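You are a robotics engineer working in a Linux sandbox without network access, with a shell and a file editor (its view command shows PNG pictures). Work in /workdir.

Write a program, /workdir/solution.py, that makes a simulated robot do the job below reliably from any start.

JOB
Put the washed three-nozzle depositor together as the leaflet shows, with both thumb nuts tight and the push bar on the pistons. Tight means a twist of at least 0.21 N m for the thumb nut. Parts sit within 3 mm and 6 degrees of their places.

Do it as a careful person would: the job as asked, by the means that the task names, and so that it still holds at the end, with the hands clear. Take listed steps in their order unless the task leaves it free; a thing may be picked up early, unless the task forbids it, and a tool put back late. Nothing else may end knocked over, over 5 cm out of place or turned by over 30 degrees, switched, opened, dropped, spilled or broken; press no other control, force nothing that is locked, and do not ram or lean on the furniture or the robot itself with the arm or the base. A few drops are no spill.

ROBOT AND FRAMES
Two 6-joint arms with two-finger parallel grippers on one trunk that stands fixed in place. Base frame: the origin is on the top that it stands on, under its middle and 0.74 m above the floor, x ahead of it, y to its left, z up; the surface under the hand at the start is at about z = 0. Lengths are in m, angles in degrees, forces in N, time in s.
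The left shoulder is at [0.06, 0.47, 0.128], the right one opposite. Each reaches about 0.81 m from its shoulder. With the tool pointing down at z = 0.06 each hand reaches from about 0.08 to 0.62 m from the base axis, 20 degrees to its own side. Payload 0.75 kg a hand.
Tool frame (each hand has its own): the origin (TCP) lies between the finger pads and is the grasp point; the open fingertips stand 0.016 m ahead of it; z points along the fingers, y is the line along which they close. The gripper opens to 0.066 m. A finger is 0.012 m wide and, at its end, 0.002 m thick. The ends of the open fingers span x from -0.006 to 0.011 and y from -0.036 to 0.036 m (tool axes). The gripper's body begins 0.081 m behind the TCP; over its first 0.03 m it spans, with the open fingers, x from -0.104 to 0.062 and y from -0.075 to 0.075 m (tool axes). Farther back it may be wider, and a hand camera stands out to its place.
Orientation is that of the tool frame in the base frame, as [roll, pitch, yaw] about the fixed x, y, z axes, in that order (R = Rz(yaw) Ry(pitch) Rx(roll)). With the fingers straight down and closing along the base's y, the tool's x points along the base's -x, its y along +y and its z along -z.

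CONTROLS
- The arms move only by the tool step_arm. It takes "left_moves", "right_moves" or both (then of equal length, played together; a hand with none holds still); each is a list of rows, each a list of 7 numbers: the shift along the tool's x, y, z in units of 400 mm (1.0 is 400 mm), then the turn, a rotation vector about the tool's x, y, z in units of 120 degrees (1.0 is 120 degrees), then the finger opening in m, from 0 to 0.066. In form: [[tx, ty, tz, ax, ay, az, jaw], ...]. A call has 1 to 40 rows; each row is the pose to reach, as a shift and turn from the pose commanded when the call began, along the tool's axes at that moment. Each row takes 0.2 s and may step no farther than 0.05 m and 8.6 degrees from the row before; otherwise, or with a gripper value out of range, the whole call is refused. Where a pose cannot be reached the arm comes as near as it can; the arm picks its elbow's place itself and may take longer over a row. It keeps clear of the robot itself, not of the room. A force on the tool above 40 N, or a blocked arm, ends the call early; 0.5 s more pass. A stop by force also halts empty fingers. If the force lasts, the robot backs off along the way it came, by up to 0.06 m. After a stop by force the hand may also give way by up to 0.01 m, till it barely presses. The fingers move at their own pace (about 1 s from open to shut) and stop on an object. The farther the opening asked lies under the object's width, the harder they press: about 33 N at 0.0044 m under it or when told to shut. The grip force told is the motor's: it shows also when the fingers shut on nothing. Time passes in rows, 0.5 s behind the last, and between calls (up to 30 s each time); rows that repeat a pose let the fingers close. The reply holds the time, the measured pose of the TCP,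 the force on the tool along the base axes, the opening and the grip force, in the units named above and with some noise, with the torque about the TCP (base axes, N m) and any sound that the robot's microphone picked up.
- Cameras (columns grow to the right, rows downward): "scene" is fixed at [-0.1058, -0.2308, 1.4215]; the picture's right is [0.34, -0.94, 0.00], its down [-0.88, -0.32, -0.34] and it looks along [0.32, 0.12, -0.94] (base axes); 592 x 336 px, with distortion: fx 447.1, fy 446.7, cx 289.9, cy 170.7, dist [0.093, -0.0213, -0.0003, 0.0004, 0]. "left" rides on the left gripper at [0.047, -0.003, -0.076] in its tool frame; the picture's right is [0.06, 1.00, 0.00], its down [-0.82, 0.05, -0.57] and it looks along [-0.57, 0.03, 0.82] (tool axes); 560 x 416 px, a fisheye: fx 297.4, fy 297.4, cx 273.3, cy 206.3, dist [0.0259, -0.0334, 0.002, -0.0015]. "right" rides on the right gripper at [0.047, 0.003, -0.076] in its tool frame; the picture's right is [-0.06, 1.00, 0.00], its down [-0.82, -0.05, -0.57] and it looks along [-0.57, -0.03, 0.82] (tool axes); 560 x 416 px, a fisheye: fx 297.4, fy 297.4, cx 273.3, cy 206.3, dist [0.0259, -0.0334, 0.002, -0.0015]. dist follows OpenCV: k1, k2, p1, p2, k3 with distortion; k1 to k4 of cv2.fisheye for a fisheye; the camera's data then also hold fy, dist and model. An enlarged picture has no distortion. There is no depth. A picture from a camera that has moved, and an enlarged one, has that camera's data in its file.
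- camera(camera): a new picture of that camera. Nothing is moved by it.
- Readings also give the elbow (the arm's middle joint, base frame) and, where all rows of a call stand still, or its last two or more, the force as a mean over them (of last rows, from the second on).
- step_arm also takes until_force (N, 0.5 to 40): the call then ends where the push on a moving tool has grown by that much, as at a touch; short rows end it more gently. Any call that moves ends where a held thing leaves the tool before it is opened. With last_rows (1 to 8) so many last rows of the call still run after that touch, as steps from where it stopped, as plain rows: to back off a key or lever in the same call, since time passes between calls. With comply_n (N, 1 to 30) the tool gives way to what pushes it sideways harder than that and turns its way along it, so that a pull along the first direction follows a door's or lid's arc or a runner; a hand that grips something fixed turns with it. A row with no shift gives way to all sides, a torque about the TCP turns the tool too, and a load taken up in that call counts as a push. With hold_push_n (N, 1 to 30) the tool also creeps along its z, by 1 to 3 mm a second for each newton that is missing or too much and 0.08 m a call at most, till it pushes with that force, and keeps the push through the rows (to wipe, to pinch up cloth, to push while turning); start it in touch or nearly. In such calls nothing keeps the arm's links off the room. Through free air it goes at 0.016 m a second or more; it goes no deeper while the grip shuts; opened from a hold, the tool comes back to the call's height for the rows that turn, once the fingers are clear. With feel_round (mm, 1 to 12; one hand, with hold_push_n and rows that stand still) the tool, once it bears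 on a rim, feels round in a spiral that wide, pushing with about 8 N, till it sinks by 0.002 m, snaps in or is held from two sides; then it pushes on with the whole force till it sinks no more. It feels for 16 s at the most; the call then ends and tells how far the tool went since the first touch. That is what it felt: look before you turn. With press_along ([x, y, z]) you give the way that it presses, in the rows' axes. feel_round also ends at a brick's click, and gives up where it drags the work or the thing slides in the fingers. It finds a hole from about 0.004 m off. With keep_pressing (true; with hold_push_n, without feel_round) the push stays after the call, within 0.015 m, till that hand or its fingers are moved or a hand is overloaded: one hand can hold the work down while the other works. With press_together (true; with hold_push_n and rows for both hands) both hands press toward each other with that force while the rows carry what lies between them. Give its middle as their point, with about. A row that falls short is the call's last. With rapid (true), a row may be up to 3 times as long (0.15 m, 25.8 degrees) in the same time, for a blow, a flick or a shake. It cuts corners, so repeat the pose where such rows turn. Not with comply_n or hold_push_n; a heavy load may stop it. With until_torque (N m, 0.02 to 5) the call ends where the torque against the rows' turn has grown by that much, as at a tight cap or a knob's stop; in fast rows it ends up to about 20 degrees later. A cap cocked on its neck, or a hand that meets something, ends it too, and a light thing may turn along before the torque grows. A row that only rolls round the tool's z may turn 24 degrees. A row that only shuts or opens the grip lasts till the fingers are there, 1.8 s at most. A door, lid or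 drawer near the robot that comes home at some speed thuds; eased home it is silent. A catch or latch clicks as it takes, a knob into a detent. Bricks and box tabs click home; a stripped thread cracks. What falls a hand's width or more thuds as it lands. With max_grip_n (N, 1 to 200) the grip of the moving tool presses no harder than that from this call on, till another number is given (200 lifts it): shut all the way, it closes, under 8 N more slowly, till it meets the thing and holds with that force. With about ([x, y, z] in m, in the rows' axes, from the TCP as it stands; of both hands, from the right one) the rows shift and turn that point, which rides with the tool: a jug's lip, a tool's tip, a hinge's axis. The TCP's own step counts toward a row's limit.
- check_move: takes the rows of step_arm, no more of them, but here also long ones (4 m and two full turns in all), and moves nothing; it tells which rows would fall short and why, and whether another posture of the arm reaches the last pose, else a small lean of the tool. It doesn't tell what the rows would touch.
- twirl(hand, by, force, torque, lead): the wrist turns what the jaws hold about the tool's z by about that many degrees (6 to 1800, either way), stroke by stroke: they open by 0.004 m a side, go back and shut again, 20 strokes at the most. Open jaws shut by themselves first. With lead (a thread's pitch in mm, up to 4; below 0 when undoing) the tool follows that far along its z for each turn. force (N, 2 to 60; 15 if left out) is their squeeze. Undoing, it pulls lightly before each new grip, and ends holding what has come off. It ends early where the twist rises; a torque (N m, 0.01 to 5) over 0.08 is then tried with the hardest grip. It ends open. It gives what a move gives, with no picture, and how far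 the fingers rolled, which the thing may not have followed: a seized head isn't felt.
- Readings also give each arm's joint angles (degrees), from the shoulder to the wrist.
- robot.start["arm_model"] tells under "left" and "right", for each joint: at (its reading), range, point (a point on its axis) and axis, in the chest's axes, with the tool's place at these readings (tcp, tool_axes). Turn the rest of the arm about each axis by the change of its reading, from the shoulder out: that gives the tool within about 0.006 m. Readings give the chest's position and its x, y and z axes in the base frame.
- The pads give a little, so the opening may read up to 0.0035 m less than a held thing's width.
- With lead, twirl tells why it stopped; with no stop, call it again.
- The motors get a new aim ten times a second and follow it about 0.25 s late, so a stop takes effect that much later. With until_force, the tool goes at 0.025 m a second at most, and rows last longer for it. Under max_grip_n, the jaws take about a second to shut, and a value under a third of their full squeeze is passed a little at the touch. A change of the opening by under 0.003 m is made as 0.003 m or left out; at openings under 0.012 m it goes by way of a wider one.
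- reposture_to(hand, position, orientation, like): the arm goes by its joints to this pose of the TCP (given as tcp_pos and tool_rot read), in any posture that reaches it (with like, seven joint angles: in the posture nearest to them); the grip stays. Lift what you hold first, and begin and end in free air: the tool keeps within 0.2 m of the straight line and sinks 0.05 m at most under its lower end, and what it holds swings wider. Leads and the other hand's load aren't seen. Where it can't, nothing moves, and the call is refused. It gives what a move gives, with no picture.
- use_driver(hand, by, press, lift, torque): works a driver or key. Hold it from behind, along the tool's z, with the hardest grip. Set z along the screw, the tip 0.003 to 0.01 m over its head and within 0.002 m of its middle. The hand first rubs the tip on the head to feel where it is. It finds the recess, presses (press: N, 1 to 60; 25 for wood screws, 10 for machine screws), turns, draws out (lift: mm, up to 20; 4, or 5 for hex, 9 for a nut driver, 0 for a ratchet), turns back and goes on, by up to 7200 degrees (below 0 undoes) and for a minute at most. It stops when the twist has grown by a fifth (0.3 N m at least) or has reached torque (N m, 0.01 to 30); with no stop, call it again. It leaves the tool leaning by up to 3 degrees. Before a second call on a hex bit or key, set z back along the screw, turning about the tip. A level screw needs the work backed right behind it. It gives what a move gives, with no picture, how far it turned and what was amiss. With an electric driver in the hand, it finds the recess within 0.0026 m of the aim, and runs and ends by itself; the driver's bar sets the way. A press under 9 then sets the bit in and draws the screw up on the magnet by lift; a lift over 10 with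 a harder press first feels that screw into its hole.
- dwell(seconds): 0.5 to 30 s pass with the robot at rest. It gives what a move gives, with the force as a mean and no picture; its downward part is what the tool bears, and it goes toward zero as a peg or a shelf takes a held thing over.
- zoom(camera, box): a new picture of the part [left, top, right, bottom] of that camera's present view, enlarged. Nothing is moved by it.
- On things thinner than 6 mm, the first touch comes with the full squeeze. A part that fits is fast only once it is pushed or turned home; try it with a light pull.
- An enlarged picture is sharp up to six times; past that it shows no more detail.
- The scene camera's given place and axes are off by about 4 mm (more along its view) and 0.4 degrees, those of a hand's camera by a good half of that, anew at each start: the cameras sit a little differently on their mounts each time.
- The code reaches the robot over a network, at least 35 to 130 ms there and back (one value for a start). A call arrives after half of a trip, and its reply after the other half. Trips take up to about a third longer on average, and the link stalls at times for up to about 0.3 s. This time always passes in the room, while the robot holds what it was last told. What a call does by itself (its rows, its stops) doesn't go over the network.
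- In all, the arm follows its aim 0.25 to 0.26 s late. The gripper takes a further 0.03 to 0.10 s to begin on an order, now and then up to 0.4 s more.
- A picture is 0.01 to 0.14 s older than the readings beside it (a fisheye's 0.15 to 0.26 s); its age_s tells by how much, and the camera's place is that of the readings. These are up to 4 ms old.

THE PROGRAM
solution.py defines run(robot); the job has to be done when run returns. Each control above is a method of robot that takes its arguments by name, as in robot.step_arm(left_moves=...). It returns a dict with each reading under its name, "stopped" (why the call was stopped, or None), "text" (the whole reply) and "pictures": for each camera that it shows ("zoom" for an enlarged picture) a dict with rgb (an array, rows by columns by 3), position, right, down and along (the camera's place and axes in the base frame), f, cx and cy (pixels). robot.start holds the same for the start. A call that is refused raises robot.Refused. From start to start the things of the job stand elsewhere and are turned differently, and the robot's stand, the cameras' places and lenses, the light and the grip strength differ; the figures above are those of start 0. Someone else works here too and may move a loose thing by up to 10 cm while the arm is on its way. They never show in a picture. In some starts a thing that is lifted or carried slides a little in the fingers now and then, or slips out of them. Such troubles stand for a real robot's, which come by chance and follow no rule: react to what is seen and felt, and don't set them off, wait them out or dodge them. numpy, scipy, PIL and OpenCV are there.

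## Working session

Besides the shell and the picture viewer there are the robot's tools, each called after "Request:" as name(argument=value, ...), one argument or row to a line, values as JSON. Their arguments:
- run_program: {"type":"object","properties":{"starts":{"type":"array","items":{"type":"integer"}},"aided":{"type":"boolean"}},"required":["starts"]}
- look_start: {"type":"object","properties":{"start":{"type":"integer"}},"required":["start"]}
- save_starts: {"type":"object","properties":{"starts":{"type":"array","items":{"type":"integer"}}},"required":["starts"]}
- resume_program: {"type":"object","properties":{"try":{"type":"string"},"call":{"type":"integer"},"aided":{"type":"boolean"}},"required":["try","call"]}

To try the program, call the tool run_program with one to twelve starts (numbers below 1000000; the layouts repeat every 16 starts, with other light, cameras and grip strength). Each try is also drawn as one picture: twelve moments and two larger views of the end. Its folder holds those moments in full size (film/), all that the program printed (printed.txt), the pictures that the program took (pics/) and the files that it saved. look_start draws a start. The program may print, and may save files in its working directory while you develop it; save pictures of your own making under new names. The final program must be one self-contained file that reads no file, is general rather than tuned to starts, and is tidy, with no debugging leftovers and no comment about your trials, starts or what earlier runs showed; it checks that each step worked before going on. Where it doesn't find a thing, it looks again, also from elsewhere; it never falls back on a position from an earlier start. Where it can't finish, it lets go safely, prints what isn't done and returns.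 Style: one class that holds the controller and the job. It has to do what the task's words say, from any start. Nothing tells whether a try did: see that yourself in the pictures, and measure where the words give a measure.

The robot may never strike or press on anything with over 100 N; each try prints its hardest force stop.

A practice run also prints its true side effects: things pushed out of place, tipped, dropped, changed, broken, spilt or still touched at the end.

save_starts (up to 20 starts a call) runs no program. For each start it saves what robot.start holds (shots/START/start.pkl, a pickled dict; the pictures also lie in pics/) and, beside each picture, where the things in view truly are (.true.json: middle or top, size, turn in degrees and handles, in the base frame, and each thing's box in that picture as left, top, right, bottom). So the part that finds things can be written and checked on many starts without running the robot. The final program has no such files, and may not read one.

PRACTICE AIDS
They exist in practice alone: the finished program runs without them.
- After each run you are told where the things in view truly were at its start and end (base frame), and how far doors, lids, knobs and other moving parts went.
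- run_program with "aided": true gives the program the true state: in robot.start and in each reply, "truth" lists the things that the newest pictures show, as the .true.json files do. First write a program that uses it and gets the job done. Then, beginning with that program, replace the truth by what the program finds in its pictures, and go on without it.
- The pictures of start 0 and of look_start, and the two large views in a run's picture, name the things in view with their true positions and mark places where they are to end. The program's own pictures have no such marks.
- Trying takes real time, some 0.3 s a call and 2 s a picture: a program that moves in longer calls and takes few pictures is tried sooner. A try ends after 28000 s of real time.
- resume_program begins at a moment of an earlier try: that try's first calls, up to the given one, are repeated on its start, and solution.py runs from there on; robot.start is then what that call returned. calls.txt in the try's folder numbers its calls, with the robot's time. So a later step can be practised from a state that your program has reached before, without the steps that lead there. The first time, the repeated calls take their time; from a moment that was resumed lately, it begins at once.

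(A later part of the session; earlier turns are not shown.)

```bash
cd /workdir; ls -la . dev; wc -l dev/*.py
```

```text
.:
total 44
drwxr-xr-x  7 agent agent 4096 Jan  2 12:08 .
drwxr-xr-x 22 root  root  4096 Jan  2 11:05 ..
drwxr-xr-x  2 agent agent 4096 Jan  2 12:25 dev
drwxr-xr-x  2 agent agent 4096 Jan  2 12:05 pics
drwxr-xr-x  9 agent agent 4096 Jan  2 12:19 runs
drwxr-xr-x 18 agent agent 4096 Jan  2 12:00 shots
-rw-r--r--  1 agent agent 5821 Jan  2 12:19 solution.py
drwxr-xr-x  3 agent agent 4096 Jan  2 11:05 start0
-rw-r--r--  1 agent agent  824 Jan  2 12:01 tab.py

dev:
total 84
drwxr-xr-x 2 agent agent 4096 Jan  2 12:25 .
drwxr-xr-x 7 agent agent 4096 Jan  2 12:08 ..
-rw-r--r-- 1 agent agent 7088 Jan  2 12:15 a_geom.py
-rw-r--r-- 1 agent agent 2467 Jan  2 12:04 base.py
-rw-r--r-- 1 agent agent 6728 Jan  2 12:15 c_vision.py
-rw-r--r-- 1 agent agent 1948 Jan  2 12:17 cal1.py
-rw-r--r-- 1 agent agent 2237 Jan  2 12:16 cal2.py
-rw-r--r-- 1 agent agent 1195 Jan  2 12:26 cal3.py
-rw-r--r-- 1 agent agent 1360 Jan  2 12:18 cal4.py
-rw-r--r-- 1 agent agent 1503 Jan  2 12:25 cal5.py
-rw-r--r-- 1 agent agent  788 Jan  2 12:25 cal6.py
-rw-r--r-- 1 agent agent 9460 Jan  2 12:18 cal_shapes.py
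-rw-r--r-- 1 agent agent 1150 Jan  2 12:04 e1.py
-rw-r--r-- 1 agent agent 2357 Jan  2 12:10 e2.py
-rw-r--r-- 1 agent agent 2005 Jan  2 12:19 e3.py
-rw-r--r-- 1 agent agent 1852 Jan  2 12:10 kin.py
-rw-r--r-- 1 agent agent 1027 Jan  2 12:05 sheet.py
  183 dev/a_geom.py
   46 dev/base.py
  128 dev/c_vision.py
   26 dev/cal1.py
   25 dev/cal2.py
   18 dev/cal3.py
   13 dev/cal4.py
   20 dev/cal5.py
   15 dev/cal6.py
  129 dev/cal_shapes.py
   17 dev/e1.py
   33 dev/e2.py
   37 dev/e3.py
   34 dev/kin.py
   17 dev/sheet.py
  741 total
```

```bash
cd /workdir; cat dev/a_geom.py dev/c_vision.py
```

```text
import itertools
from types import SimpleNamespace as Record

import cv2
import numpy as np
from scipy.spatial import ConvexHull
from scipy.spatial.transform import Rotation

MM = 0.001
DEG = np.pi / 180
X, Y, Z = np.eye(3)


# ---------------------------------------------------------------- poses

def unit(v):
    v = np.asarray(v, float)
    return v / np.maximum(np.linalg.norm(v, axis=-1, keepdims=True), 1e-12)


def turn(vector):
    return cv2.Rodrigues(np.asarray(vector, float))[0]


def turn_vector(R):
    return Rotation.from_matrix(R).as_rotvec()


def pose(p=(0, 0, 0), R=np.eye(3)):
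    T = np.eye(4)
    T[:3, :3], T[:3, 3] = R, p
    return T


def inverse(T):
    return pose(-T[:3, :3].T @ T[:3, 3], T[:3, :3].T)


def apply(T, points):
    return np.asarray(points, float) @ T[:3, :3].T + T[:3, 3]


def shifted(T, offset):
    return pose(T[:3, 3] + offset, T[:3, :3])


def nudged(T, step):
    """T moved by step[:3] and turned about its own origin by step[3:], both in the outer axes."""
    return pose(T[:3, 3] + step[:3], turn(step[3:]) @ T[:3, :3])


def step_between(A, B):
    """The step with nudged(A, step) == B."""
    return np.r_[B[:3, 3] - A[:3, 3], turn_vector(B[:3, :3] @ A[:3, :3].T)]


def swing(a, b):
    """The shortest rotation that takes direction a to direction b."""
    axis = np.cross(a, b)
    if np.linalg.norm(axis) < 1e-9:
        axis = 1e-9 * unit(np.cross(a, X if abs(a[0]) < 0.9 else Y))
    return turn(unit(axis) * np.arctan2(np.linalg.norm(axis), np.dot(a, b)))


def angle(a, b):
    return float(np.arctan2(np.linalg.norm(np.cross(a, b)), np.dot(a, b)))


def flat_pose(x, y, yaw, z=0.0):
    return pose((x, y, z), turn(Z * yaw))


def yaw_of(T):
    return float(np.arctan2(T[1, 0], T[0, 0]))


# ---------------------------------------------------------------- shapes (drawn in mm)
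# A shape is a table of short edge pieces, for fitting to pictures, and a list of convex
# solids, for occlusion and clearance. A row of the table holds the piece's middle, its
# span, the normals of its two faces, the direction out of its ink, the ink, and whether
# it shows as an outline, as a crease or as both.

ANY, RED, BLUE, DARK, WHITE = range(5)
OUTLINE, CREASE = 1, 2


def edge_rows(a, b, n1, n2, out, ink, shows, spacing=2.5):
    count = np.ceil(np.linalg.norm(b - a, axis=1) / spacing - 0.013).astype(int).clip(0)
    i = np.repeat(np.arange(len(a)), count)
    along = (np.arange(len(i)) - (np.cumsum(count) - count)[i] + 0.5) / count[i]
    return np.column_stack([(a[i] + (b - a)[i] * along[:, None]) * MM, (b - a)[i] / count[i, None] * MM,
                            n1[i], n2[i], unit(out[i]), np.full(len(i), ink), np.full(len(i), shows)])


def rounded_rectangle(half_x, half_y, radius, centre=(0, 0)):
    a = np.concatenate([np.linspace(k, k + 1, 7) for k in range(4)]) * np.pi / 2
    normal = np.column_stack([np.cos(a), np.sin(a)])
    corner = np.repeat([[1, 1], [-1, 1], [-1, -1], [1, -1]], 7, axis=0) * [half_x - radius, half_y - radius]
    return corner + radius * normal + centre, normal


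def circle(centre=(0, 0), hole=False, sides=48):
    """An outline of no size: the offsets of a profile round it are radii (negative ones for a hole)."""
    a = np.arange(sides) * 2 * np.pi / sides
    return np.tile(np.asarray(centre, float), (sides, 1)), np.column_stack([np.cos(a), np.sin(a)]) * (-1 if hole else 1)


def sweep(outline, profile, ink=ANY, creases=(), hidden=(), spacing=2.5):
    """Edges of a wall with the profile [(offset, z), ...], from the bottom up, drawn round an outline."""
    points, normal = outline
    profile = np.asarray(profile, float)
    rings = [np.column_stack([points + offset * normal, np.full(len(points), z)]) for offset, z in profile]
    slopes = np.vstack([[1, 0], unit(np.diff(profile, axis=0)), [-1, 0]])
    between = unit(normal + np.roll(normal, -1, axis=0))
    faces = [np.column_stack([dz * between, np.full(len(points), -dr)]) for dr, dz in slopes]
    rows = []
    for k, ring in enumerate(rings):
        convex = slopes[k, 0] * slopes[k + 1, 1] - slopes[k, 1] * slopes[k + 1, 0] > 0
        piece = (ring, np.roll(ring, -1, axis=0), faces[k], faces[k + 1], faces[k] + faces[k + 1])
        if convex and k not in hidden:
            rows.append(edge_rows(*piece, ink, OUTLINE, spacing))
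        if k in creases:
            rows.append(edge_rows(*piece, ANY, CREASE, spacing))
        if k and profile[k, 1] - profile[k - 1, 1] > 2 and np.cross(np.r_[ring[1, :2] - ring[0, :2], 0], faces[k][0])[2] < 0:
            before = np.roll(faces[k], 1, axis=0)
            rows.append(edge_rows(rings[k - 1], ring, before, faces[k], before + faces[k], ink, OUTLINE, spacing))
    return np.vstack(rows)


def painted(radius, z, out, ink, facing=None):
    """The border of a painted band on a cylinder (out: +1 or -1 along z), or of a disc facing up."""
    radial = np.column_stack([circle()[1], np.zeros(48)])
    ring = radial * radius + Z * z
    between = unit(radial + np.roll(radial, -1, axis=0))
    normal = between if facing is None else np.tile(facing, (48, 1))
    away = np.tile(Z * out, (48, 1)) if facing is None else between * out
    return edge_rows(ring, np.roll(ring, -1, axis=0), normal, normal, away, ink, CREASE)


def polyhedron(corners, ink=ANY, shows=OUTLINE, spacing=2.5):
    corners = np.asarray(corners, float)
    hull = ConvexHull(corners)
    normals = hull.equations[:, :3]
    found = [(*np.delete(hull.simplices[i], k), i, j) for i in range(len(normals))
             for k, j in enumerate(hull.neighbors[i]) if i < j and normals[i] @ normals[j] < 0.9999]
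    a, b, i, j = np.array(found).T
    return edge_rows(corners[a], corners[b], normals[i], normals[j], normals[i] + normals[j], ink, shows, spacing)


def solid(corners, holes=(), opaque=True):
    """A convex solid; holes are (x, y, radius) of bores along z."""
    corners = np.asarray(corners, float) * MM
    planes = np.unique(ConvexHull(corners).equations.round(7), axis=0)
    centre = (corners.min(axis=0) + corners.max(axis=0)) / 2
    return Record(planes=planes, corners=corners, holes=np.reshape(holes, (-1, 3)) * MM, opaque=opaque,
                  centre=centre, radius=np.linalg.norm(corners - centre, axis=1).max())


def box(xs, ys, zs):
    return list(itertools.product(xs, ys, zs))


def cone(r0, z0, r1, z1, centre=(0, 0), sides=16):
    ring = circle(sides=sides)[1]
    return np.vstack([np.column_stack([ring * r + centre, np.full(sides, z)]) for r, z in ((r0, z0), (r1, z1))])


def slab(half_x, half_y, radius, z0, z1, centre=(0, 0)):
    points = rounded_rectangle(half_x, half_y, radius, centre)[0].reshape(4, 7, 2)[:, ::3].reshape(-1, 2)
    return [(x, y, z) for x, y in points for z in (z0, z1)]


def shape(edges, solids):
    return Record(edges=np.vstack(edges), solids=solids)


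def bevelled(z0, z1, bevel):
    return [(-bevel, z0), (0, z0 + bevel), (0, z1 - bevel), (-bevel, z1)]


def bore(radius, z0, z1, chamfer):
    return [(-radius - chamfer, z0), (-radius, z0 + chamfer), (-radius, z1 - chamfer), (-radius - chamfer, z1)]


# ---------------------------------------------------------------- pictures

INKS = np.array([[0, 0, 0], [0.7, -1.4, 0.7], [-0.6, 0, 0.6], [-1 / 3, -1 / 3, -1 / 3], [0.4, 0.2, 0.4]], np.float32)


def view_of(picture):
    """An enlarged (pinhole) picture, brought to a common brightness."""
    rgb = picture["rgb"].astype(np.float32)
    rgb *= 170 / np.clip(np.percentile(rgb[::4, ::4].mean(axis=2), 85), 90, 230)
    return Record(rgb=cv2.GaussianBlur(rgb, (0, 0), 0.8), f=picture["f"], fields={},
                  centre=np.array([picture["cx"], picture["cy"]]) - 0.5, size=np.array(rgb.shape[1::-1]))


def project(view, camera, points):
    local = (points - camera[:3, 3]) @ camera[:3, :3]
    return local[..., :2] / np.maximum(local[..., 2:], 1e-4) * view.f + view.centre, local[..., 2]


def rays(view, camera, pixels):
    pixels = np.asarray(pixels, float)
    return unit(np.concatenate([(pixels - view.centre) / view.f, np.ones_like(pixels[..., :1])], -1)) @ camera[:3, :3].T


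def blocked(eye, points, bodies):
    """Which points are hidden from the eye by the solids of these (pose, solids) pairs."""
    hidden = np.zeros(len(points), bool)
    for T, solids in bodies:
        start = (eye - T[:3, 3]) @ T[:3, :3]
        span = (points - eye) @ T[:3, :3]
        length = np.linalg.norm(span, axis=1)
        way = span / length[:, None]
        for part in solids:
            to_centre = part.centre - start
            near = np.flatnonzero(~hidden & (to_centre @ to_centre - (way @ to_centre).clip(0, length) ** 2 < part.radius ** 2))
            if not (part.opaque and len(near)):
                continue
            rate = way[near] @ part.planes[:, :3].T
            rate[np.abs(rate) < 1e-9] = 1e-9
            at = -(part.planes[:, :3] @ start + part.planes[:, 3] + 0.3 * MM) / rate
            enter = np.where(rate < 0, at, 0).max(axis=1)
            leave = np.minimum(np.where(rate > 0, at, 9).min(axis=1), length[near] - 2 * MM)
            hit = enter < leave
            for x, y, radius in part.holes:
                hit &= np.maximum(*(np.linalg.norm(start[:2] + way[near, :2] * t[:, None] - (x, y), axis=1)
                                    for t in (enter, leave))) > radius + 0.3 * MM
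            hidden[near[hit]] = True
    return hidden


def visible_edges(view, camera, T, edges, bodies, pitch=5.0, most=420):
    """The rows of an edge table that show in the view, thinned out, and a weight for each."""
    sight = unit((camera[:3, 3] - T[:3, 3]) @ T[:3, :3] - edges[:, :3])
    f1, f2 = (sight * edges[:, 6:9]).sum(axis=1), (sight * edges[:, 9:12]).sum(axis=1)
    shows = edges[:, 16].astype(int)
    index = np.flatnonzero((f1 * f2 < 0) & (shows & OUTLINE > 0) | (np.minimum(f1, f2) > 0.1) & (shows & CREASE > 0))
    points = apply(T, edges[index, :3])
    at, depth = project(view, camera, points)
    keep = (depth > 0.01) & (at > 3).all(axis=1) & (at < view.size - 4).all(axis=1)
    keep[keep] = ~blocked(camera[:3, 3], points[keep], bodies)
    index, at = index[keep], at[keep]
    length = np.linalg.norm(project(view, camera, apply(T, edges[index, :3] + edges[index, 3:6]))[0] - at, axis=1)
    share = np.minimum(length / max(pitch, length.sum() / most), 1)
    index = index[np.diff(np.floor(np.cumsum(share) + 0.5), prepend=0) > 0]
    return index


def edge_normals(view, camera, T, rows):
    """Places, pixels and outward normals in the picture of edge rows."""
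    points = apply(T, rows[:, :3])
    at = project(view, camera, points)[0]
    along = unit(project(view, camera, points + 0.01 * rows[:, 3:6] @ T[:3, :3].T)[0] - at)
    out = project(view, camera, points + 0.1 * MM * rows[:, 12:15] @ T[:3, :3].T)[0] - at
    normal = along[:, ::-1] * [1, -1]
    return points, at, normal * np.where((normal * out).sum(axis=1) < 0, -1, 1)[:, None]


def direction_fields(view, blur):
    """For each ink, at half size: where edges run which way, as cosine and sine of twice the angle."""
    if 0 not in view.fields:
        gx, gy = (cv2.Sobel(view.rgb, cv2.CV_32F, *order, scale=1 / 8) for order in ((1, 0), (0, 1)))
        layers = []
        for ink, mix in enumerate(INKS):
            if ink in (RED, BLUE):
                x, y = gx @ mix, gy @ mix
                xx, xy, yy = x * x, x * y, y * y
            else:
                if ink != ANY:
                    layers.append(layers[ANY])
                    continue
                mean = np.full(3, 1 / 3, np.float32)
                xx, xy, yy = (gx * gx) @ mean, (gx * gy) @ mean, (gy * gy) @ mean
            norm = xx + yy + 30
            layers.append(cv2.resize(np.dstack([(xx - yy) / norm, 2 * xy / norm]), None, fx=0.5, fy=0.5, interpolation=cv2.INTER_AREA))
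        view.fields[0] = layers
    if blur not in view.fields:
        padded = [cv2.copyMakeBorder(cv2.GaussianBlur(layer, (0, 0), blur / 2), 1, 1, 1, 1, cv2.BORDER_CONSTANT, value=0)
                  for layer in view.fields[0]]
        view.fields[blur] = np.stack(padded) * np.float32(np.hypot(1, blur / 2))
    return view.fields[blur]


def edge_agreement(view, pixels, normal, ink, blur):
    """How well edges of the picture lie at the pixels (..., n, 2) and across the normals."""
    fields = direction_fields(view, blur)
    rows, columns = fields.shape[1:3]
    u = np.clip(pixels[..., 0] * 0.5 + 1.25, 0, columns - 1).astype(np.int32)
    v = np.clip(pixels[..., 1] * 0.5 + 1.25, 0, rows - 1).astype(np.int32)
    found = fields.reshape(-1, 2).view(np.complex64)[:, 0].take((ink * rows + v) * columns + u)
    nx, ny = normal[..., 0].astype(np.float32), normal[..., 1].astype(np.float32)
    return found.real * (nx * nx - ny * ny) + found.imag * (2 * nx * ny)


def edge_profiles(view, at, normal, ink, reach):
    """Strength of an edge of the right ink at each step along the normals, and its exact place where it peaks."""
    steps = np.arange(-reach - 2, reach + 3, dtype=np.float32)
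    line = at[:, None] + normal[:, None] * steps[:, None]
    along = normal[:, None, ::-1] * [1, -1]
    colour = sum(cv2.remap(view.rgb, (line + k * along).astype(np.float32), None, cv2.INTER_LINEAR,
                           borderMode=cv2.BORDER_REPLICATE) for k in (-1.5, 0, 1.5)) / 3
    change = (colour[:, 2:] - colour[:, :-2]) / 2
    strength = np.where((ink == ANY)[:, None], np.sqrt((change ** 2).mean(axis=2)),
                        -np.einsum("nsc,nc->ns", change, INKS[ink]))
    before, here, after = strength[:, :-2], strength[:, 1:-1], strength[:, 2:]
    peak = (here > before) & (here >= after) & (here > 1.2)
    place = steps[2:-2] + np.where(peak, 0.5 * (before - after) / np.minimum(before - 2 * here + after, -1e-6), 0)
    return np.where(peak, here ** 2 / (here ** 2 + 16), 0), place
```

```bash
cd /workdir; cat dev/base.py dev/kin.py dev/cal_shapes.py dev/e3.py
```

```text
import numpy as np, pickle, time, os
from scipy.spatial.transform import Rotation as Rot
def rpy(r): return Rot.from_euler('xyz', r, degrees=True).as_matrix()
def rv(v): return Rot.from_rotvec(v).as_matrix()
def logR(R): return Rot.from_matrix(R).as_rotvec()
def tool(yaw=0, pitch=0, roll=0):
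    """fingers down; camera side towards -x at yaw 0; pitch>0 points the fingers forward"""
    return rpy([0,0,yaw]) @ rpy([roll,-pitch,0]) @ np.diag([-1.,1,-1])
class Dev:
    def __init__(s, robot):
        s.r=robot; s.last=robot.start; s.jaw={'left':0.066,'right':0.066}; s.log=[]
    def pose(s,h): return np.array(s.last[h+'_tcp_pos']), rpy(s.last[h+'_tool_rot'])
    def rows(s,h,p,R,jaw=None,step=0.04,astep=8):
        p0,R0=s.pose(h)
        if p is None: p=p0
        if R is None: R=R0
        d=R0.T@(np.array(p)-p0); w=logR(R0.T@R)
        n=int(max(1,np.ceil(np.linalg.norm(d)/step),np.ceil(np.degrees(np.linalg.norm(w))/astep)))
        if jaw is not None: s.jaw[h]=jaw
        return [[*map(float,d*i/n/0.4),*map(float,np.degrees(w)*i/n/120),s.jaw[h]] for i in range(1,n+1)]
    def move(s,h,p,R=None,jaw=None,step=0.04,astep=8,**k):
        s.last=s.r.step_arm(**{h+'_moves':s.rows(h,p,R,jaw,step,astep)},**k)
        if s.last['stopped']: print('STOP',s.last['stopped'])
        return s.last
    def pic(s,c,box=None,tag=''):
        r=s.r.camera(camera=c) if box is None else s.r.zoom(camera=c,box=[int(b) for b in box])
        p=dict(r['pictures'][c if box is None else 'zoom']); p['cam']=c; p['tag']=tag; p['truth']=r.get('truth'); p['read']={k:v for k,v in s.last.items() if k not in('pictures','text','truth')}
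        s.log.append(p); return p
    def zoom_at(s,c,base,P,half,tag=''):
        u=proj(base,np.array([P]))[0]
        H,W=base['rgb'].shape[:2]
        hh=half*H/W
        u=np.clip(u,[half,hh],[W-half,H-hh])
        return s.pic(c,[u[0]-half,u[1]-hh,u[0]+half,u[1]+hh],tag)
    def save(s): pickle.dump(s.log,open('log.pkl','wb'))
def proj(c,P):
    X=(P-c['position'])@np.array([c['right'],c['down'],c['along']]).T
    m=c.get('model')
    if m=='fisheye':
        r=np.hypot(X[:,0],X[:,1]); t=np.arctan2(r,X[:,2]); k=c['dist']
        td=t*(1+k[0]*t**2+k[1]*t**4+k[2]*t**6+k[3]*t**8); x=X[:,:2]*(td/np.maximum(r,1e-9))[:,None]
    else:
        x=X[:,:2]/X[:,2:]
        if m=='radial':
            k=c['dist']; r2=(x**2).sum(1,keepdims=True); x=x*(1+k[0]*r2+k[1]*r2**2)
    return x*[c['f'],c.get('fy',c['f'])]+[c['cx'],c['cy']]
import numpy as np
from scipy.spatial.transform import Rotation as Rot
def Rx(a): c,s=np.cos(a),np.sin(a); return np.array([[1,0,0],[0,c,-s],[0,s,c]])
def Ry(a): c,s=np.cos(a),np.sin(a); return np.array([[c,0,s],[0,1,0],[-s,0,c]])
def Rz(a): c,s=np.cos(a),np.sin(a); return np.array([[c,-s,0],[s,c,0],[0,0,1]])
SH={'left':np.array([0.06,0.47,0.128]),'right':np.array([0.06,-0.47,0.128])}
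UP,FORE,HAND,KINK=0.3059,0.30,0.20,np.radians(11.31)
R0=np.array([[0,0,1.],[0,1,0],[-1,0,0]])
def q_of(h,j):
    s=-1 if h=='left' else 1
    return np.radians([s*j[0],j[1],j[3],s*j[4],j[5],s*j[6]])
def fk(h,q):
    A=Rz(q[0]); e=SH[h]+A@Ry(q[1]+KINK)@[0,0,UP]
    F=A@Ry(q[1]+q[2]-np.pi/2); w=e+F[:,0]*FORE
    R=F@Rx(q[3])@Ry(q[4])@Rx(q[5])@R0
    return w+R[:,2]*HAND,R,e,w
def ik(h,p,R):
    d=np.array(p)-R[:,2]*HAND-SH[h]; a=np.arctan2(d[1],d[0]); r=np.hypot(d[0],d[1]); L=np.hypot(r,d[2])
    if L>UP+FORE-0.004: return None
    bend=np.arccos((L*L-UP*UP-FORE*FORE)/(2*UP*FORE))
    q1=np.arctan2(r,d[2])-np.arctan2(FORE*np.sin(bend),UP+FORE*np.cos(bend))-KINK; q2=bend+KINK
    M=(Rz(a)@Ry(q1+q2-np.pi/2)).T@R@R0.T
    q=np.array([a,q1,q2,np.arctan2(M[1,0],-M[2,0]),np.arccos(M[0,0]),np.arctan2(M[0,1],M[0,2])])
    lo=np.radians([-170,-100,5,-170,8,-170]);hi=np.radians([170,67,174,170,123,170])
    return q if (q>lo).all() and (q<hi).all() else None
if __name__=='__main__':
    import pickle
    L=pickle.load(open('/workdir/runs/004_start2/log.pkl','rb'))
    for i in [0,2,4,9,13,18]:
        r=L[i]['read']
        for h in ('left','right'):
            q=q_of(h,r[h+'_joint angles']); p,R,e,w=fk(h,q)
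            Rm=Rot.from_euler('xyz',r[h+'_tool_rot'],degrees=True).as_matrix()
            print(h,np.round((p-r[h+'_tcp_pos'])*1e3,1),np.round(np.degrees(Rot.from_matrix(R.T@Rm).as_rotvec()),2),np.round(np.degrees(ik(h,r[h+'_tcp_pos'],Rm)-q),1))
import sys; sys.path.insert(0,'/workdir/dev')
from a_geom import *
exec(open('/workdir/dev/c_vision.py').read())
def frame(d):
    e=[sweep(rounded_rectangle(116,d['dw'],d['dr']),bevelled(d['dz0'],d['dz1'],d['bev']))]
    holes=[(x,0,d['hr']) for x in(-d['hp'],0,d['hp'])]
    s=[solid(slab(116,d['dw'],d['dr'],d['dz0'],d['dz1']),holes)]
    for x,_,r in holes: e.append(sweep(circle((x,0),True,24),bore(r,d['dz0'],d['dz1'],d['hc']),creases=(3,)))
    for g in(-1,1):
        e.append(sweep(rounded_rectangle(d['fw'],70,d['fr'],(g*d['fx'],0)),bevelled(0,d['fz'],d['fb'])))
        s.append(solid(slab(d['fw'],70,d['fr'],0,d['fz'],(g*d['fx'],0))))
        leg=[(g*d['fx']+a*d['lt'],b*w,z) for a in(-1,1) for b in(-1,1) for w,z in((d['lw0'],d['fz']),(d['lw1'],d['dz0']))]
        e.append(polyhedron(leg)); s.append(solid(leg))
        e.append(sweep(circle((g*d['sp'],0)),[(d['sr'],d['dz1']+5),(d['sr'],d['sz']-1),(d['sr']-1,d['sz'])],hidden=(0,)))
        s.append(solid(cone(4,d['dz1'],4,d['sz'],(g*d['sp'],0)))); s.append(solid(cone(7.5,d['dz1'],7.5,d['dz1']+5,(g*d['sp'],0))))
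    return shape(e,s)
FR=dict(dw=30,dr=4,dz0=52,dz1=60,bev=0.6,hr=12,hp=54,hc=0.8,fw=10,fr=2,fx=102,fz=8,fb=1,lt=4,lw0=46,lw1=26,sp=102,sr=4,sz=171)
def cam_of(p):
    R=np.array([p['right'],p['down'],p['along']]).T; u,_,vt=np.linalg.svd(R); return pose(p['position'],u@vt)
def draw(p,cam,items,scale=1,extra=()):
    v=view_of(p); im=cv2.resize(p['rgb'],None,fx=scale,fy=scale,interpolation=cv2.INTER_CUBIC)
    bodies=[(T,s.solids) for T,s in items]+list(extra)
    for T,s in items:
        i=visible_edges(v,cam,T,s.edges,bodies,pitch=4/scale,most=1500)
        at=(project(v,cam,apply(T,s.edges[i,:3]))[0]+0.5)*scale-0.5
        for (x,y),k in zip(at,s.edges[i,15]): cv2.circle(im,(int(x*16),int(y*16)),10,[(0,255,0),(0,255,255),(255,255,0),(255,0,255),(255,0,0)][int(k)],-1,cv2.LINE_AA,4)
    return im
def cam_jac(v,cam,P):
    at=project(v,cam,P)[0]
    return np.stack([(project(v,nudged(cam,np.eye(6)[k]*1e-6),P)[0]-at)/1e-6 for k in range(6)],-1)
def coarse(v,cam,items,sig,rng=np.random.default_rng(0)):
    bodies=[(T,s.solids) for T,s in items]; A=[]
    for T,s in items:
        i=visible_edges(v,cam,T,s.edges,bodies,most=250); A.append((*edge_normals(v,cam,T,s.edges[i]),s.edges[i,15].astype(int)))
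    P,at,n,ink=[np.concatenate(x) for x in zip(*A)]
    J=(cam_jac(v,cam,P)*sig).astype(np.float32)
    H=np.einsum('nak,nal->kl',J,J)/len(J)
    z=rng.normal(size=(6000,6))
    for blur,keep in((10,60),(10,60),(5,40),(5,40),(2.5,20),(2.5,10)):
        sc=edge_agreement(v,at+(z@J.reshape(-1,6).T).reshape(len(z),-1,2),n,ink,blur).mean(1)-0.002*(z**2).sum(1)
        best=z[np.argsort(-sc)[:keep]]
        C=np.linalg.cholesky(np.linalg.inv(H/(blur*0.5)**2+np.eye(6)*4))
        z=np.vstack([best,np.repeat(best,1500//keep,0)+rng.normal(size=(1500//keep*keep,6))@C.T])
    return nudged(cam,best[0]*sig)
def bundle(views,cams,build,d,free,Ts,steps=((8,3),(6,2),(4,1.2),(3,.8),(3,.6),(3,.6)),dsig=2.0,extra=None,csig=np.r_[[.02]*3,[.1]*3],groups=None):
    """views: list of view; groups: index of camera pose for each view"""
    d=dict(d); cams=list(cams); groups=groups or list(range(len(views))); nc=len(cams)
    for reach,sg in steps:
        S=build(d); SS=[build({**d,k:d[k]+1e-4}) for k in free]
        n=6*nc+len(free); H=np.zeros((n,n)); g=np.zeros(n); sup=[]
        for v,k in zip(views,groups):
            cam=cams[k]; bodies=[(T,s.solids) for T,s in zip(Ts,S)]+(extra(cam) if extra else []); ws=[]
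            for m,(T,s) in enumerate(zip(Ts,S)):
                i=visible_edges(v,cam,T,s.edges,bodies,most=800)
                if len(i)==0: continue
                P,at,nr=edge_normals(v,cam,T,s.edges[i]); st,pl=edge_profiles(v,at,nr,s.edges[i,15].astype(int),reach)
                w=st*np.exp(-0.5*(pl/sg/1.5)**2); j=w.argmax(1); r=pl[np.arange(len(j)),j]; w=w.max(1); ws.append(w)
                J=np.zeros((len(i),n)); J[:,6*k:6*k+6]=np.einsum('na,nak->nk',nr,cam_jac(v,cam,P))
                for q,s2 in enumerate(SS):
                    if len(s2[m].edges)==len(s.edges):
                        dd=((project(v,cam,apply(T,s2[m].edges[i,:3]))[0]-at)*nr).sum(1)/1e-4
                        J[:,6*nc+q]=np.where(np.abs(dd)<100,dd,0)
                H+=J.T@(J*w[:,None]); g+=J.T@(w*r)
            sup.append(np.concatenate(ws).mean() if ws else 0)
        H+=np.diag(np.r_[np.tile(1/csig**2,nc),np.full(len(free),1/dsig**2)])*4
        x=np.linalg.solve(H,g)
        cams=[nudged(c,x[6*k:6*k+6]) for k,c in enumerate(cams)]
        for q,k in enumerate(free): d[k]+=x[6*nc+q]
    sd=np.sqrt(np.diag(np.linalg.inv(H)))[6*nc:]
    print('support',np.round(sup,2)); print({k:(round(float(d[k]),2),round(float(s),2)) for k,s in zip(free,sd)})
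    return cams,d
def frame(d):
    e=[sweep(rounded_rectangle(116,d['dw'],d['dr']),bevelled(d['dz0'],d['dz1'],d['bev']))]
    holes=[(x,0,d['hr']) for x in(-d['hp'],0,d['hp'])]
    s=[solid(slab(116,d['dw'],d['dr'],d['dz0'],d['dz1']),holes)]
    for x,_,r in holes: e.append(sweep(circle((x,0),True,24),[(-r,d['hz0']),(-r,d['dz1']-d['hh']),(-d['hR'],d['dz1'])],creases=(2,)))
    for g in(-1,1):
        e.append(sweep(rounded_rectangle(d['fw'],70,d['fr'],(g*d['fx'],0)),bevelled(0,d['fz'],d['fb'])))
        s.append(solid(slab(d['fw'],70,d['fr'],0,d['fz'],(g*d['fx'],0))))
        leg=[(g*d['fx']+a*d['lt'],b*w,z) for a in(-1,1) for b in(-1,1) for w,z in((d['lw0'],d['fz']),(d['lw1'],d['dz0']))]
        e.append(polyhedron(leg)); s.append(solid(leg))
        e.append(sweep(circle((g*d['sp'],0)),[(d['sr'],d['dz1']+5),(d['sr'],d['sz']-d['sc']),(d['sr']-1,d['sz'])],hidden=(0,)))
        s.append(solid(cone(4,d['dz1'],4,d['sz'],(g*d['sp'],0)))); s.append(solid(cone(7.5,d['dz1'],7.5,d['dz1']+5,(g*d['sp'],0))))
    return shape(e,s)
def plate(d):
    holes=[(x,0,d['phr']) for x in(-d['php'],0,d['php'])]+[(x,0,d['psr']) for x in(-d['psp'],d['psp'])]
    e=[sweep(rounded_rectangle(116,26,d['pr']),bevelled(-4,4,0.5),RED)]
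    for (x,_,r),c in zip(holes,[d['phc']]*3+[d['psc']]*2): e.append(sweep(circle((x,0),True,24),bore(r,-4,4,c),RED,creases=(3,)))
    return shape(e,[solid(slab(116,26,d['pr'],-4,4),holes)])
def bar(d):
    holes=[(x,0,d['bhr']) for x in(-d['bhp'],0,d['bhp'])]
    e=[sweep(rounded_rectangle(82,14,d['br']),bevelled(-7,7,0.8),DARK)]
    for x,_,r in holes: e.append(sweep(circle((x,0),True,24),bore(r,-7,7,d['bhc']),DARK,creases=(2,3)))
    return shape(e,[solid(slab(82,14,d['br'],-7,7),holes)])
def pdrainer(d):
    e=[sweep(rounded_rectangle(125,110,d['qr']),bevelled(0,8,1),BLUE)]
    for x in(-d['qp'],0,d['qp']): e.append(sweep(circle((x,d['qy']),False,24),[(d['qR'],8),(d['qR'],d['qz'])],hidden=(0,),creases=(1,)))
    return shape(e,[solid(slab(125,110,d['qr'],0,8))]+[solid(cone(d['qR'],8,d['qR'],d['qz'],(x,d['qy']))) for x in(-d['qp'],0,d['qp'])])
def moved(S,T):
    e=S.edges.copy(); e[:,:3]=apply(T,e[:,:3])
    for k in(3,6,9,12): e[:,k:k+3]=e[:,k:k+3]@T[:3,:3].T
    return Record(edges=e,solids=[solid(apply(T,s.corners)/MM) for s in S.solids])
def bdrainer(d):
    e=[sweep(rounded_rectangle(100,110,12),bevelled(0,8,1),BLUE), sweep(rounded_rectangle(d['kx'],d['ky'],d['kr'],(0,d['kc'])),bevelled(d['kz'],48,0.7),ANY)]
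    s=[solid(slab(100,110,12,0,8)),solid(slab(d['kx'],d['ky'],d['kr'],d['kz'],48,(0,d['kc'])))]
    for x in(-67,0,67): e.append(sweep(circle((x,68),False,24),[(d['gR'],8),(d['gR'],d['gz']-3),(d['gr'],d['gz'])],hidden=(0,),creases=(2,))); s.append(solid(cone(d['gR'],8,d['gR'],d['gz'],(x,68))))
    return shape(e,s)
def nozzle(d):
    e=[sweep(circle(),[(d['nt'],0),(d['nc'],30)],hidden=(1,)),sweep(circle(),[(15,30),(15,44-d['nh']),(d['nr'],44)],creases=(2,)),painted(d['nd'],44,1,ANY,Z)]
    return shape(e,[solid(cone(15,30,15,44-d['nh'])),solid(cone(15,44-d['nh'],d['nr'],44)),solid(cone(d['nt'],0,d['nc'],30))])
def barrel(d):
    e=[sweep(circle(),[(20-d['ac'],-40),(20,-40+d['ac']),(20,40-d['ac']),(20-d['ac'],40)])]
    for g in(-1,1):
        e+=[painted(d['ar'],g*d['a0'],-g,RED),painted(d['ar'],g*d['a1'],g,RED),painted(d['ai'],g*40,1,ANY,g*Z)]
    for z in(-d['ap'],0,d['ap']): e+=[painted(d['ar'],z+g*d['aw'],g,RED) for g in(-1,1)]
    return shape(e,[solid(cone(19,-40,19,40))])
def piston(d):
    e=[sweep(circle(),[(15-d['tb'],0),(15,d['tB']),(15,d['th']-d['tc']),(15-d['tc'],d['th'])],WHITE),sweep(circle(),[(d['tr'],d['th']),(d['tr'],d['ts'])],hidden=(0,),creases=(1,)),
       sweep(circle(),[(d['tt'],d['ts']),(d['tt'],d['tk']),(d['te'],132)],hidden=(0,)),painted(15,d['t0'],-1,RED),painted(15,d['t1'],1,RED)]
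    return shape(e,[solid(cone(15,1,15,d['th'])),solid(cone(d['tr'],d['th'],d['tr'],d['ts'])),solid(cone(3.5,d['ts'],3.5,130))])
def nut(d):
    e=[sweep(circle(),bevelled(d['uz'],17,1.0)+np.array([d['ur'],0]),DARK),sweep(circle(),[(d['uh'],0),(d['uh'],d['uz'])],DARK,hidden=(1,)),sweep(circle(hole=True),[(-d['ui'],0),(-d['ui'],17)],creases=(1,),hidden=(0,1))]
    return shape(e,[solid(cone(d['ur'],d['uz'],d['ur'],17)),solid(cone(d['uh'],0,d['uh'],d['uz']))])
def err(ps,cams):
  for p,c in zip(ps,cams):
    c0=cam_of(p); tcp=pose(p['read'][p['cam']+'_tcp_pos']); E=c@inverse(c0); s=step_between(tcp,E@tcp); print(p['cam'],p['tag'],np.round(s[:3]*1e3,1),np.round(s[3:]/DEG,2))
def guess(p,e):
    tcp=pose(p['read'][p['cam']+'_tcp_pos']); return nudged(tcp,np.r_[np.array(e[:3])*MM,np.array(e[3:])*DEG])@inverse(tcp)@cam_of(p)
def tilted(c,yaw,tilt): return pose(c,turn(Z*yaw*DEG)@turn(X*tilt*DEG))
def run(robot):
    d=Dev(robot); rng=np.random.default_rng(1)
    th={t['name']:t for t in robot.start['truth']}
    c=np.array(th['depositor frame']['centre'])*[1,1,0]; z=np.array([0,0,1.])
    WIDE=[73,0,473,297]
    park={'left':[0.25,0.35,0.28],'right':[0.25,-0.35,0.28]}
    for h in park: d.move(h,park[h],tool(0))
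    for h,sg,dr in (('left',1,[0.34,0.3,0]),('right',-1,[0.34,-0.25,0])):
        for j in (0.066,0.05,0.03,0.012,0.0):
            d.move(h,None,None,jaw=j); d.move(h,None,None); d.pic(h,[33,60,513,416],'jaw'); d.pic(h,[143,60,403,260],'jawz')
        d.move(h,None,None,jaw=0.066)
        for k in range(4): d.pic(h,WIDE,'same')
        n=0
        while n<16:
            tgt=c if n%2 else np.array(dr)
            yaw=rng.uniform(-110,110)-sg*50; pit=rng.uniform(-25,35); R=tool(yaw,pit,rng.uniform(-10,10))
            p=tgt+np.r_[rng.uniform(-0.04,0.04,2),0]; p[2]=rng.uniform(0.215,0.25); p[:2]-=R[:2,2]*0.15
            q=ik(h,p,R)
            if q is None or p[0]>0.40 or q[2]>2.5 or q[4]<0.5 or p[0]<0.18: continue
            n+=1
            r=d.last[h+'_joint angles']; q0=q_of(h,r); m=int(np.abs(q-q0).max()/np.radians(4))+1
            p0,Rs=d.pose(h); rows=[]
            for i in range(1,m+1):
                pp,RR,_,_=fk(h,q0+(q-q0)*i/m); pp[2]=max(pp[2],0.215)
                rows.append((pp,RR))
            while rows:
                part,rows=rows[:30],rows[30:]; p0,Rs=d.pose(h)
                d.last=robot.step_arm(**{h+'_moves':[[*map(float,Rs.T@(pp-p0)/0.4),*map(float,np.degrees(logR(Rs.T@RR))/120),0.066] for pp,RR in part]})
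            d.pic(h,WIDE,'pose')
        d.move(h,park[h],tool(0),astep=6)
    h='left'; d.move(h,[0.3,0.1,0.22],tool(0))
    for ax in range(3):
        p0=d.pose(h)[0]; out=[]
        for s in [1]*6+[-1]*8+[0.3]*8:
            v=[0,0,0]; v[ax]=s/400; d.last=robot.step_arm(left_moves=[v+[0,0,0,0.066]]); out.append(np.round((d.pose(h)[0]-p0)*1e3,1))
        print(ax,np.array(out).T.tolist(), d.last['clock'])
    d.save()
```

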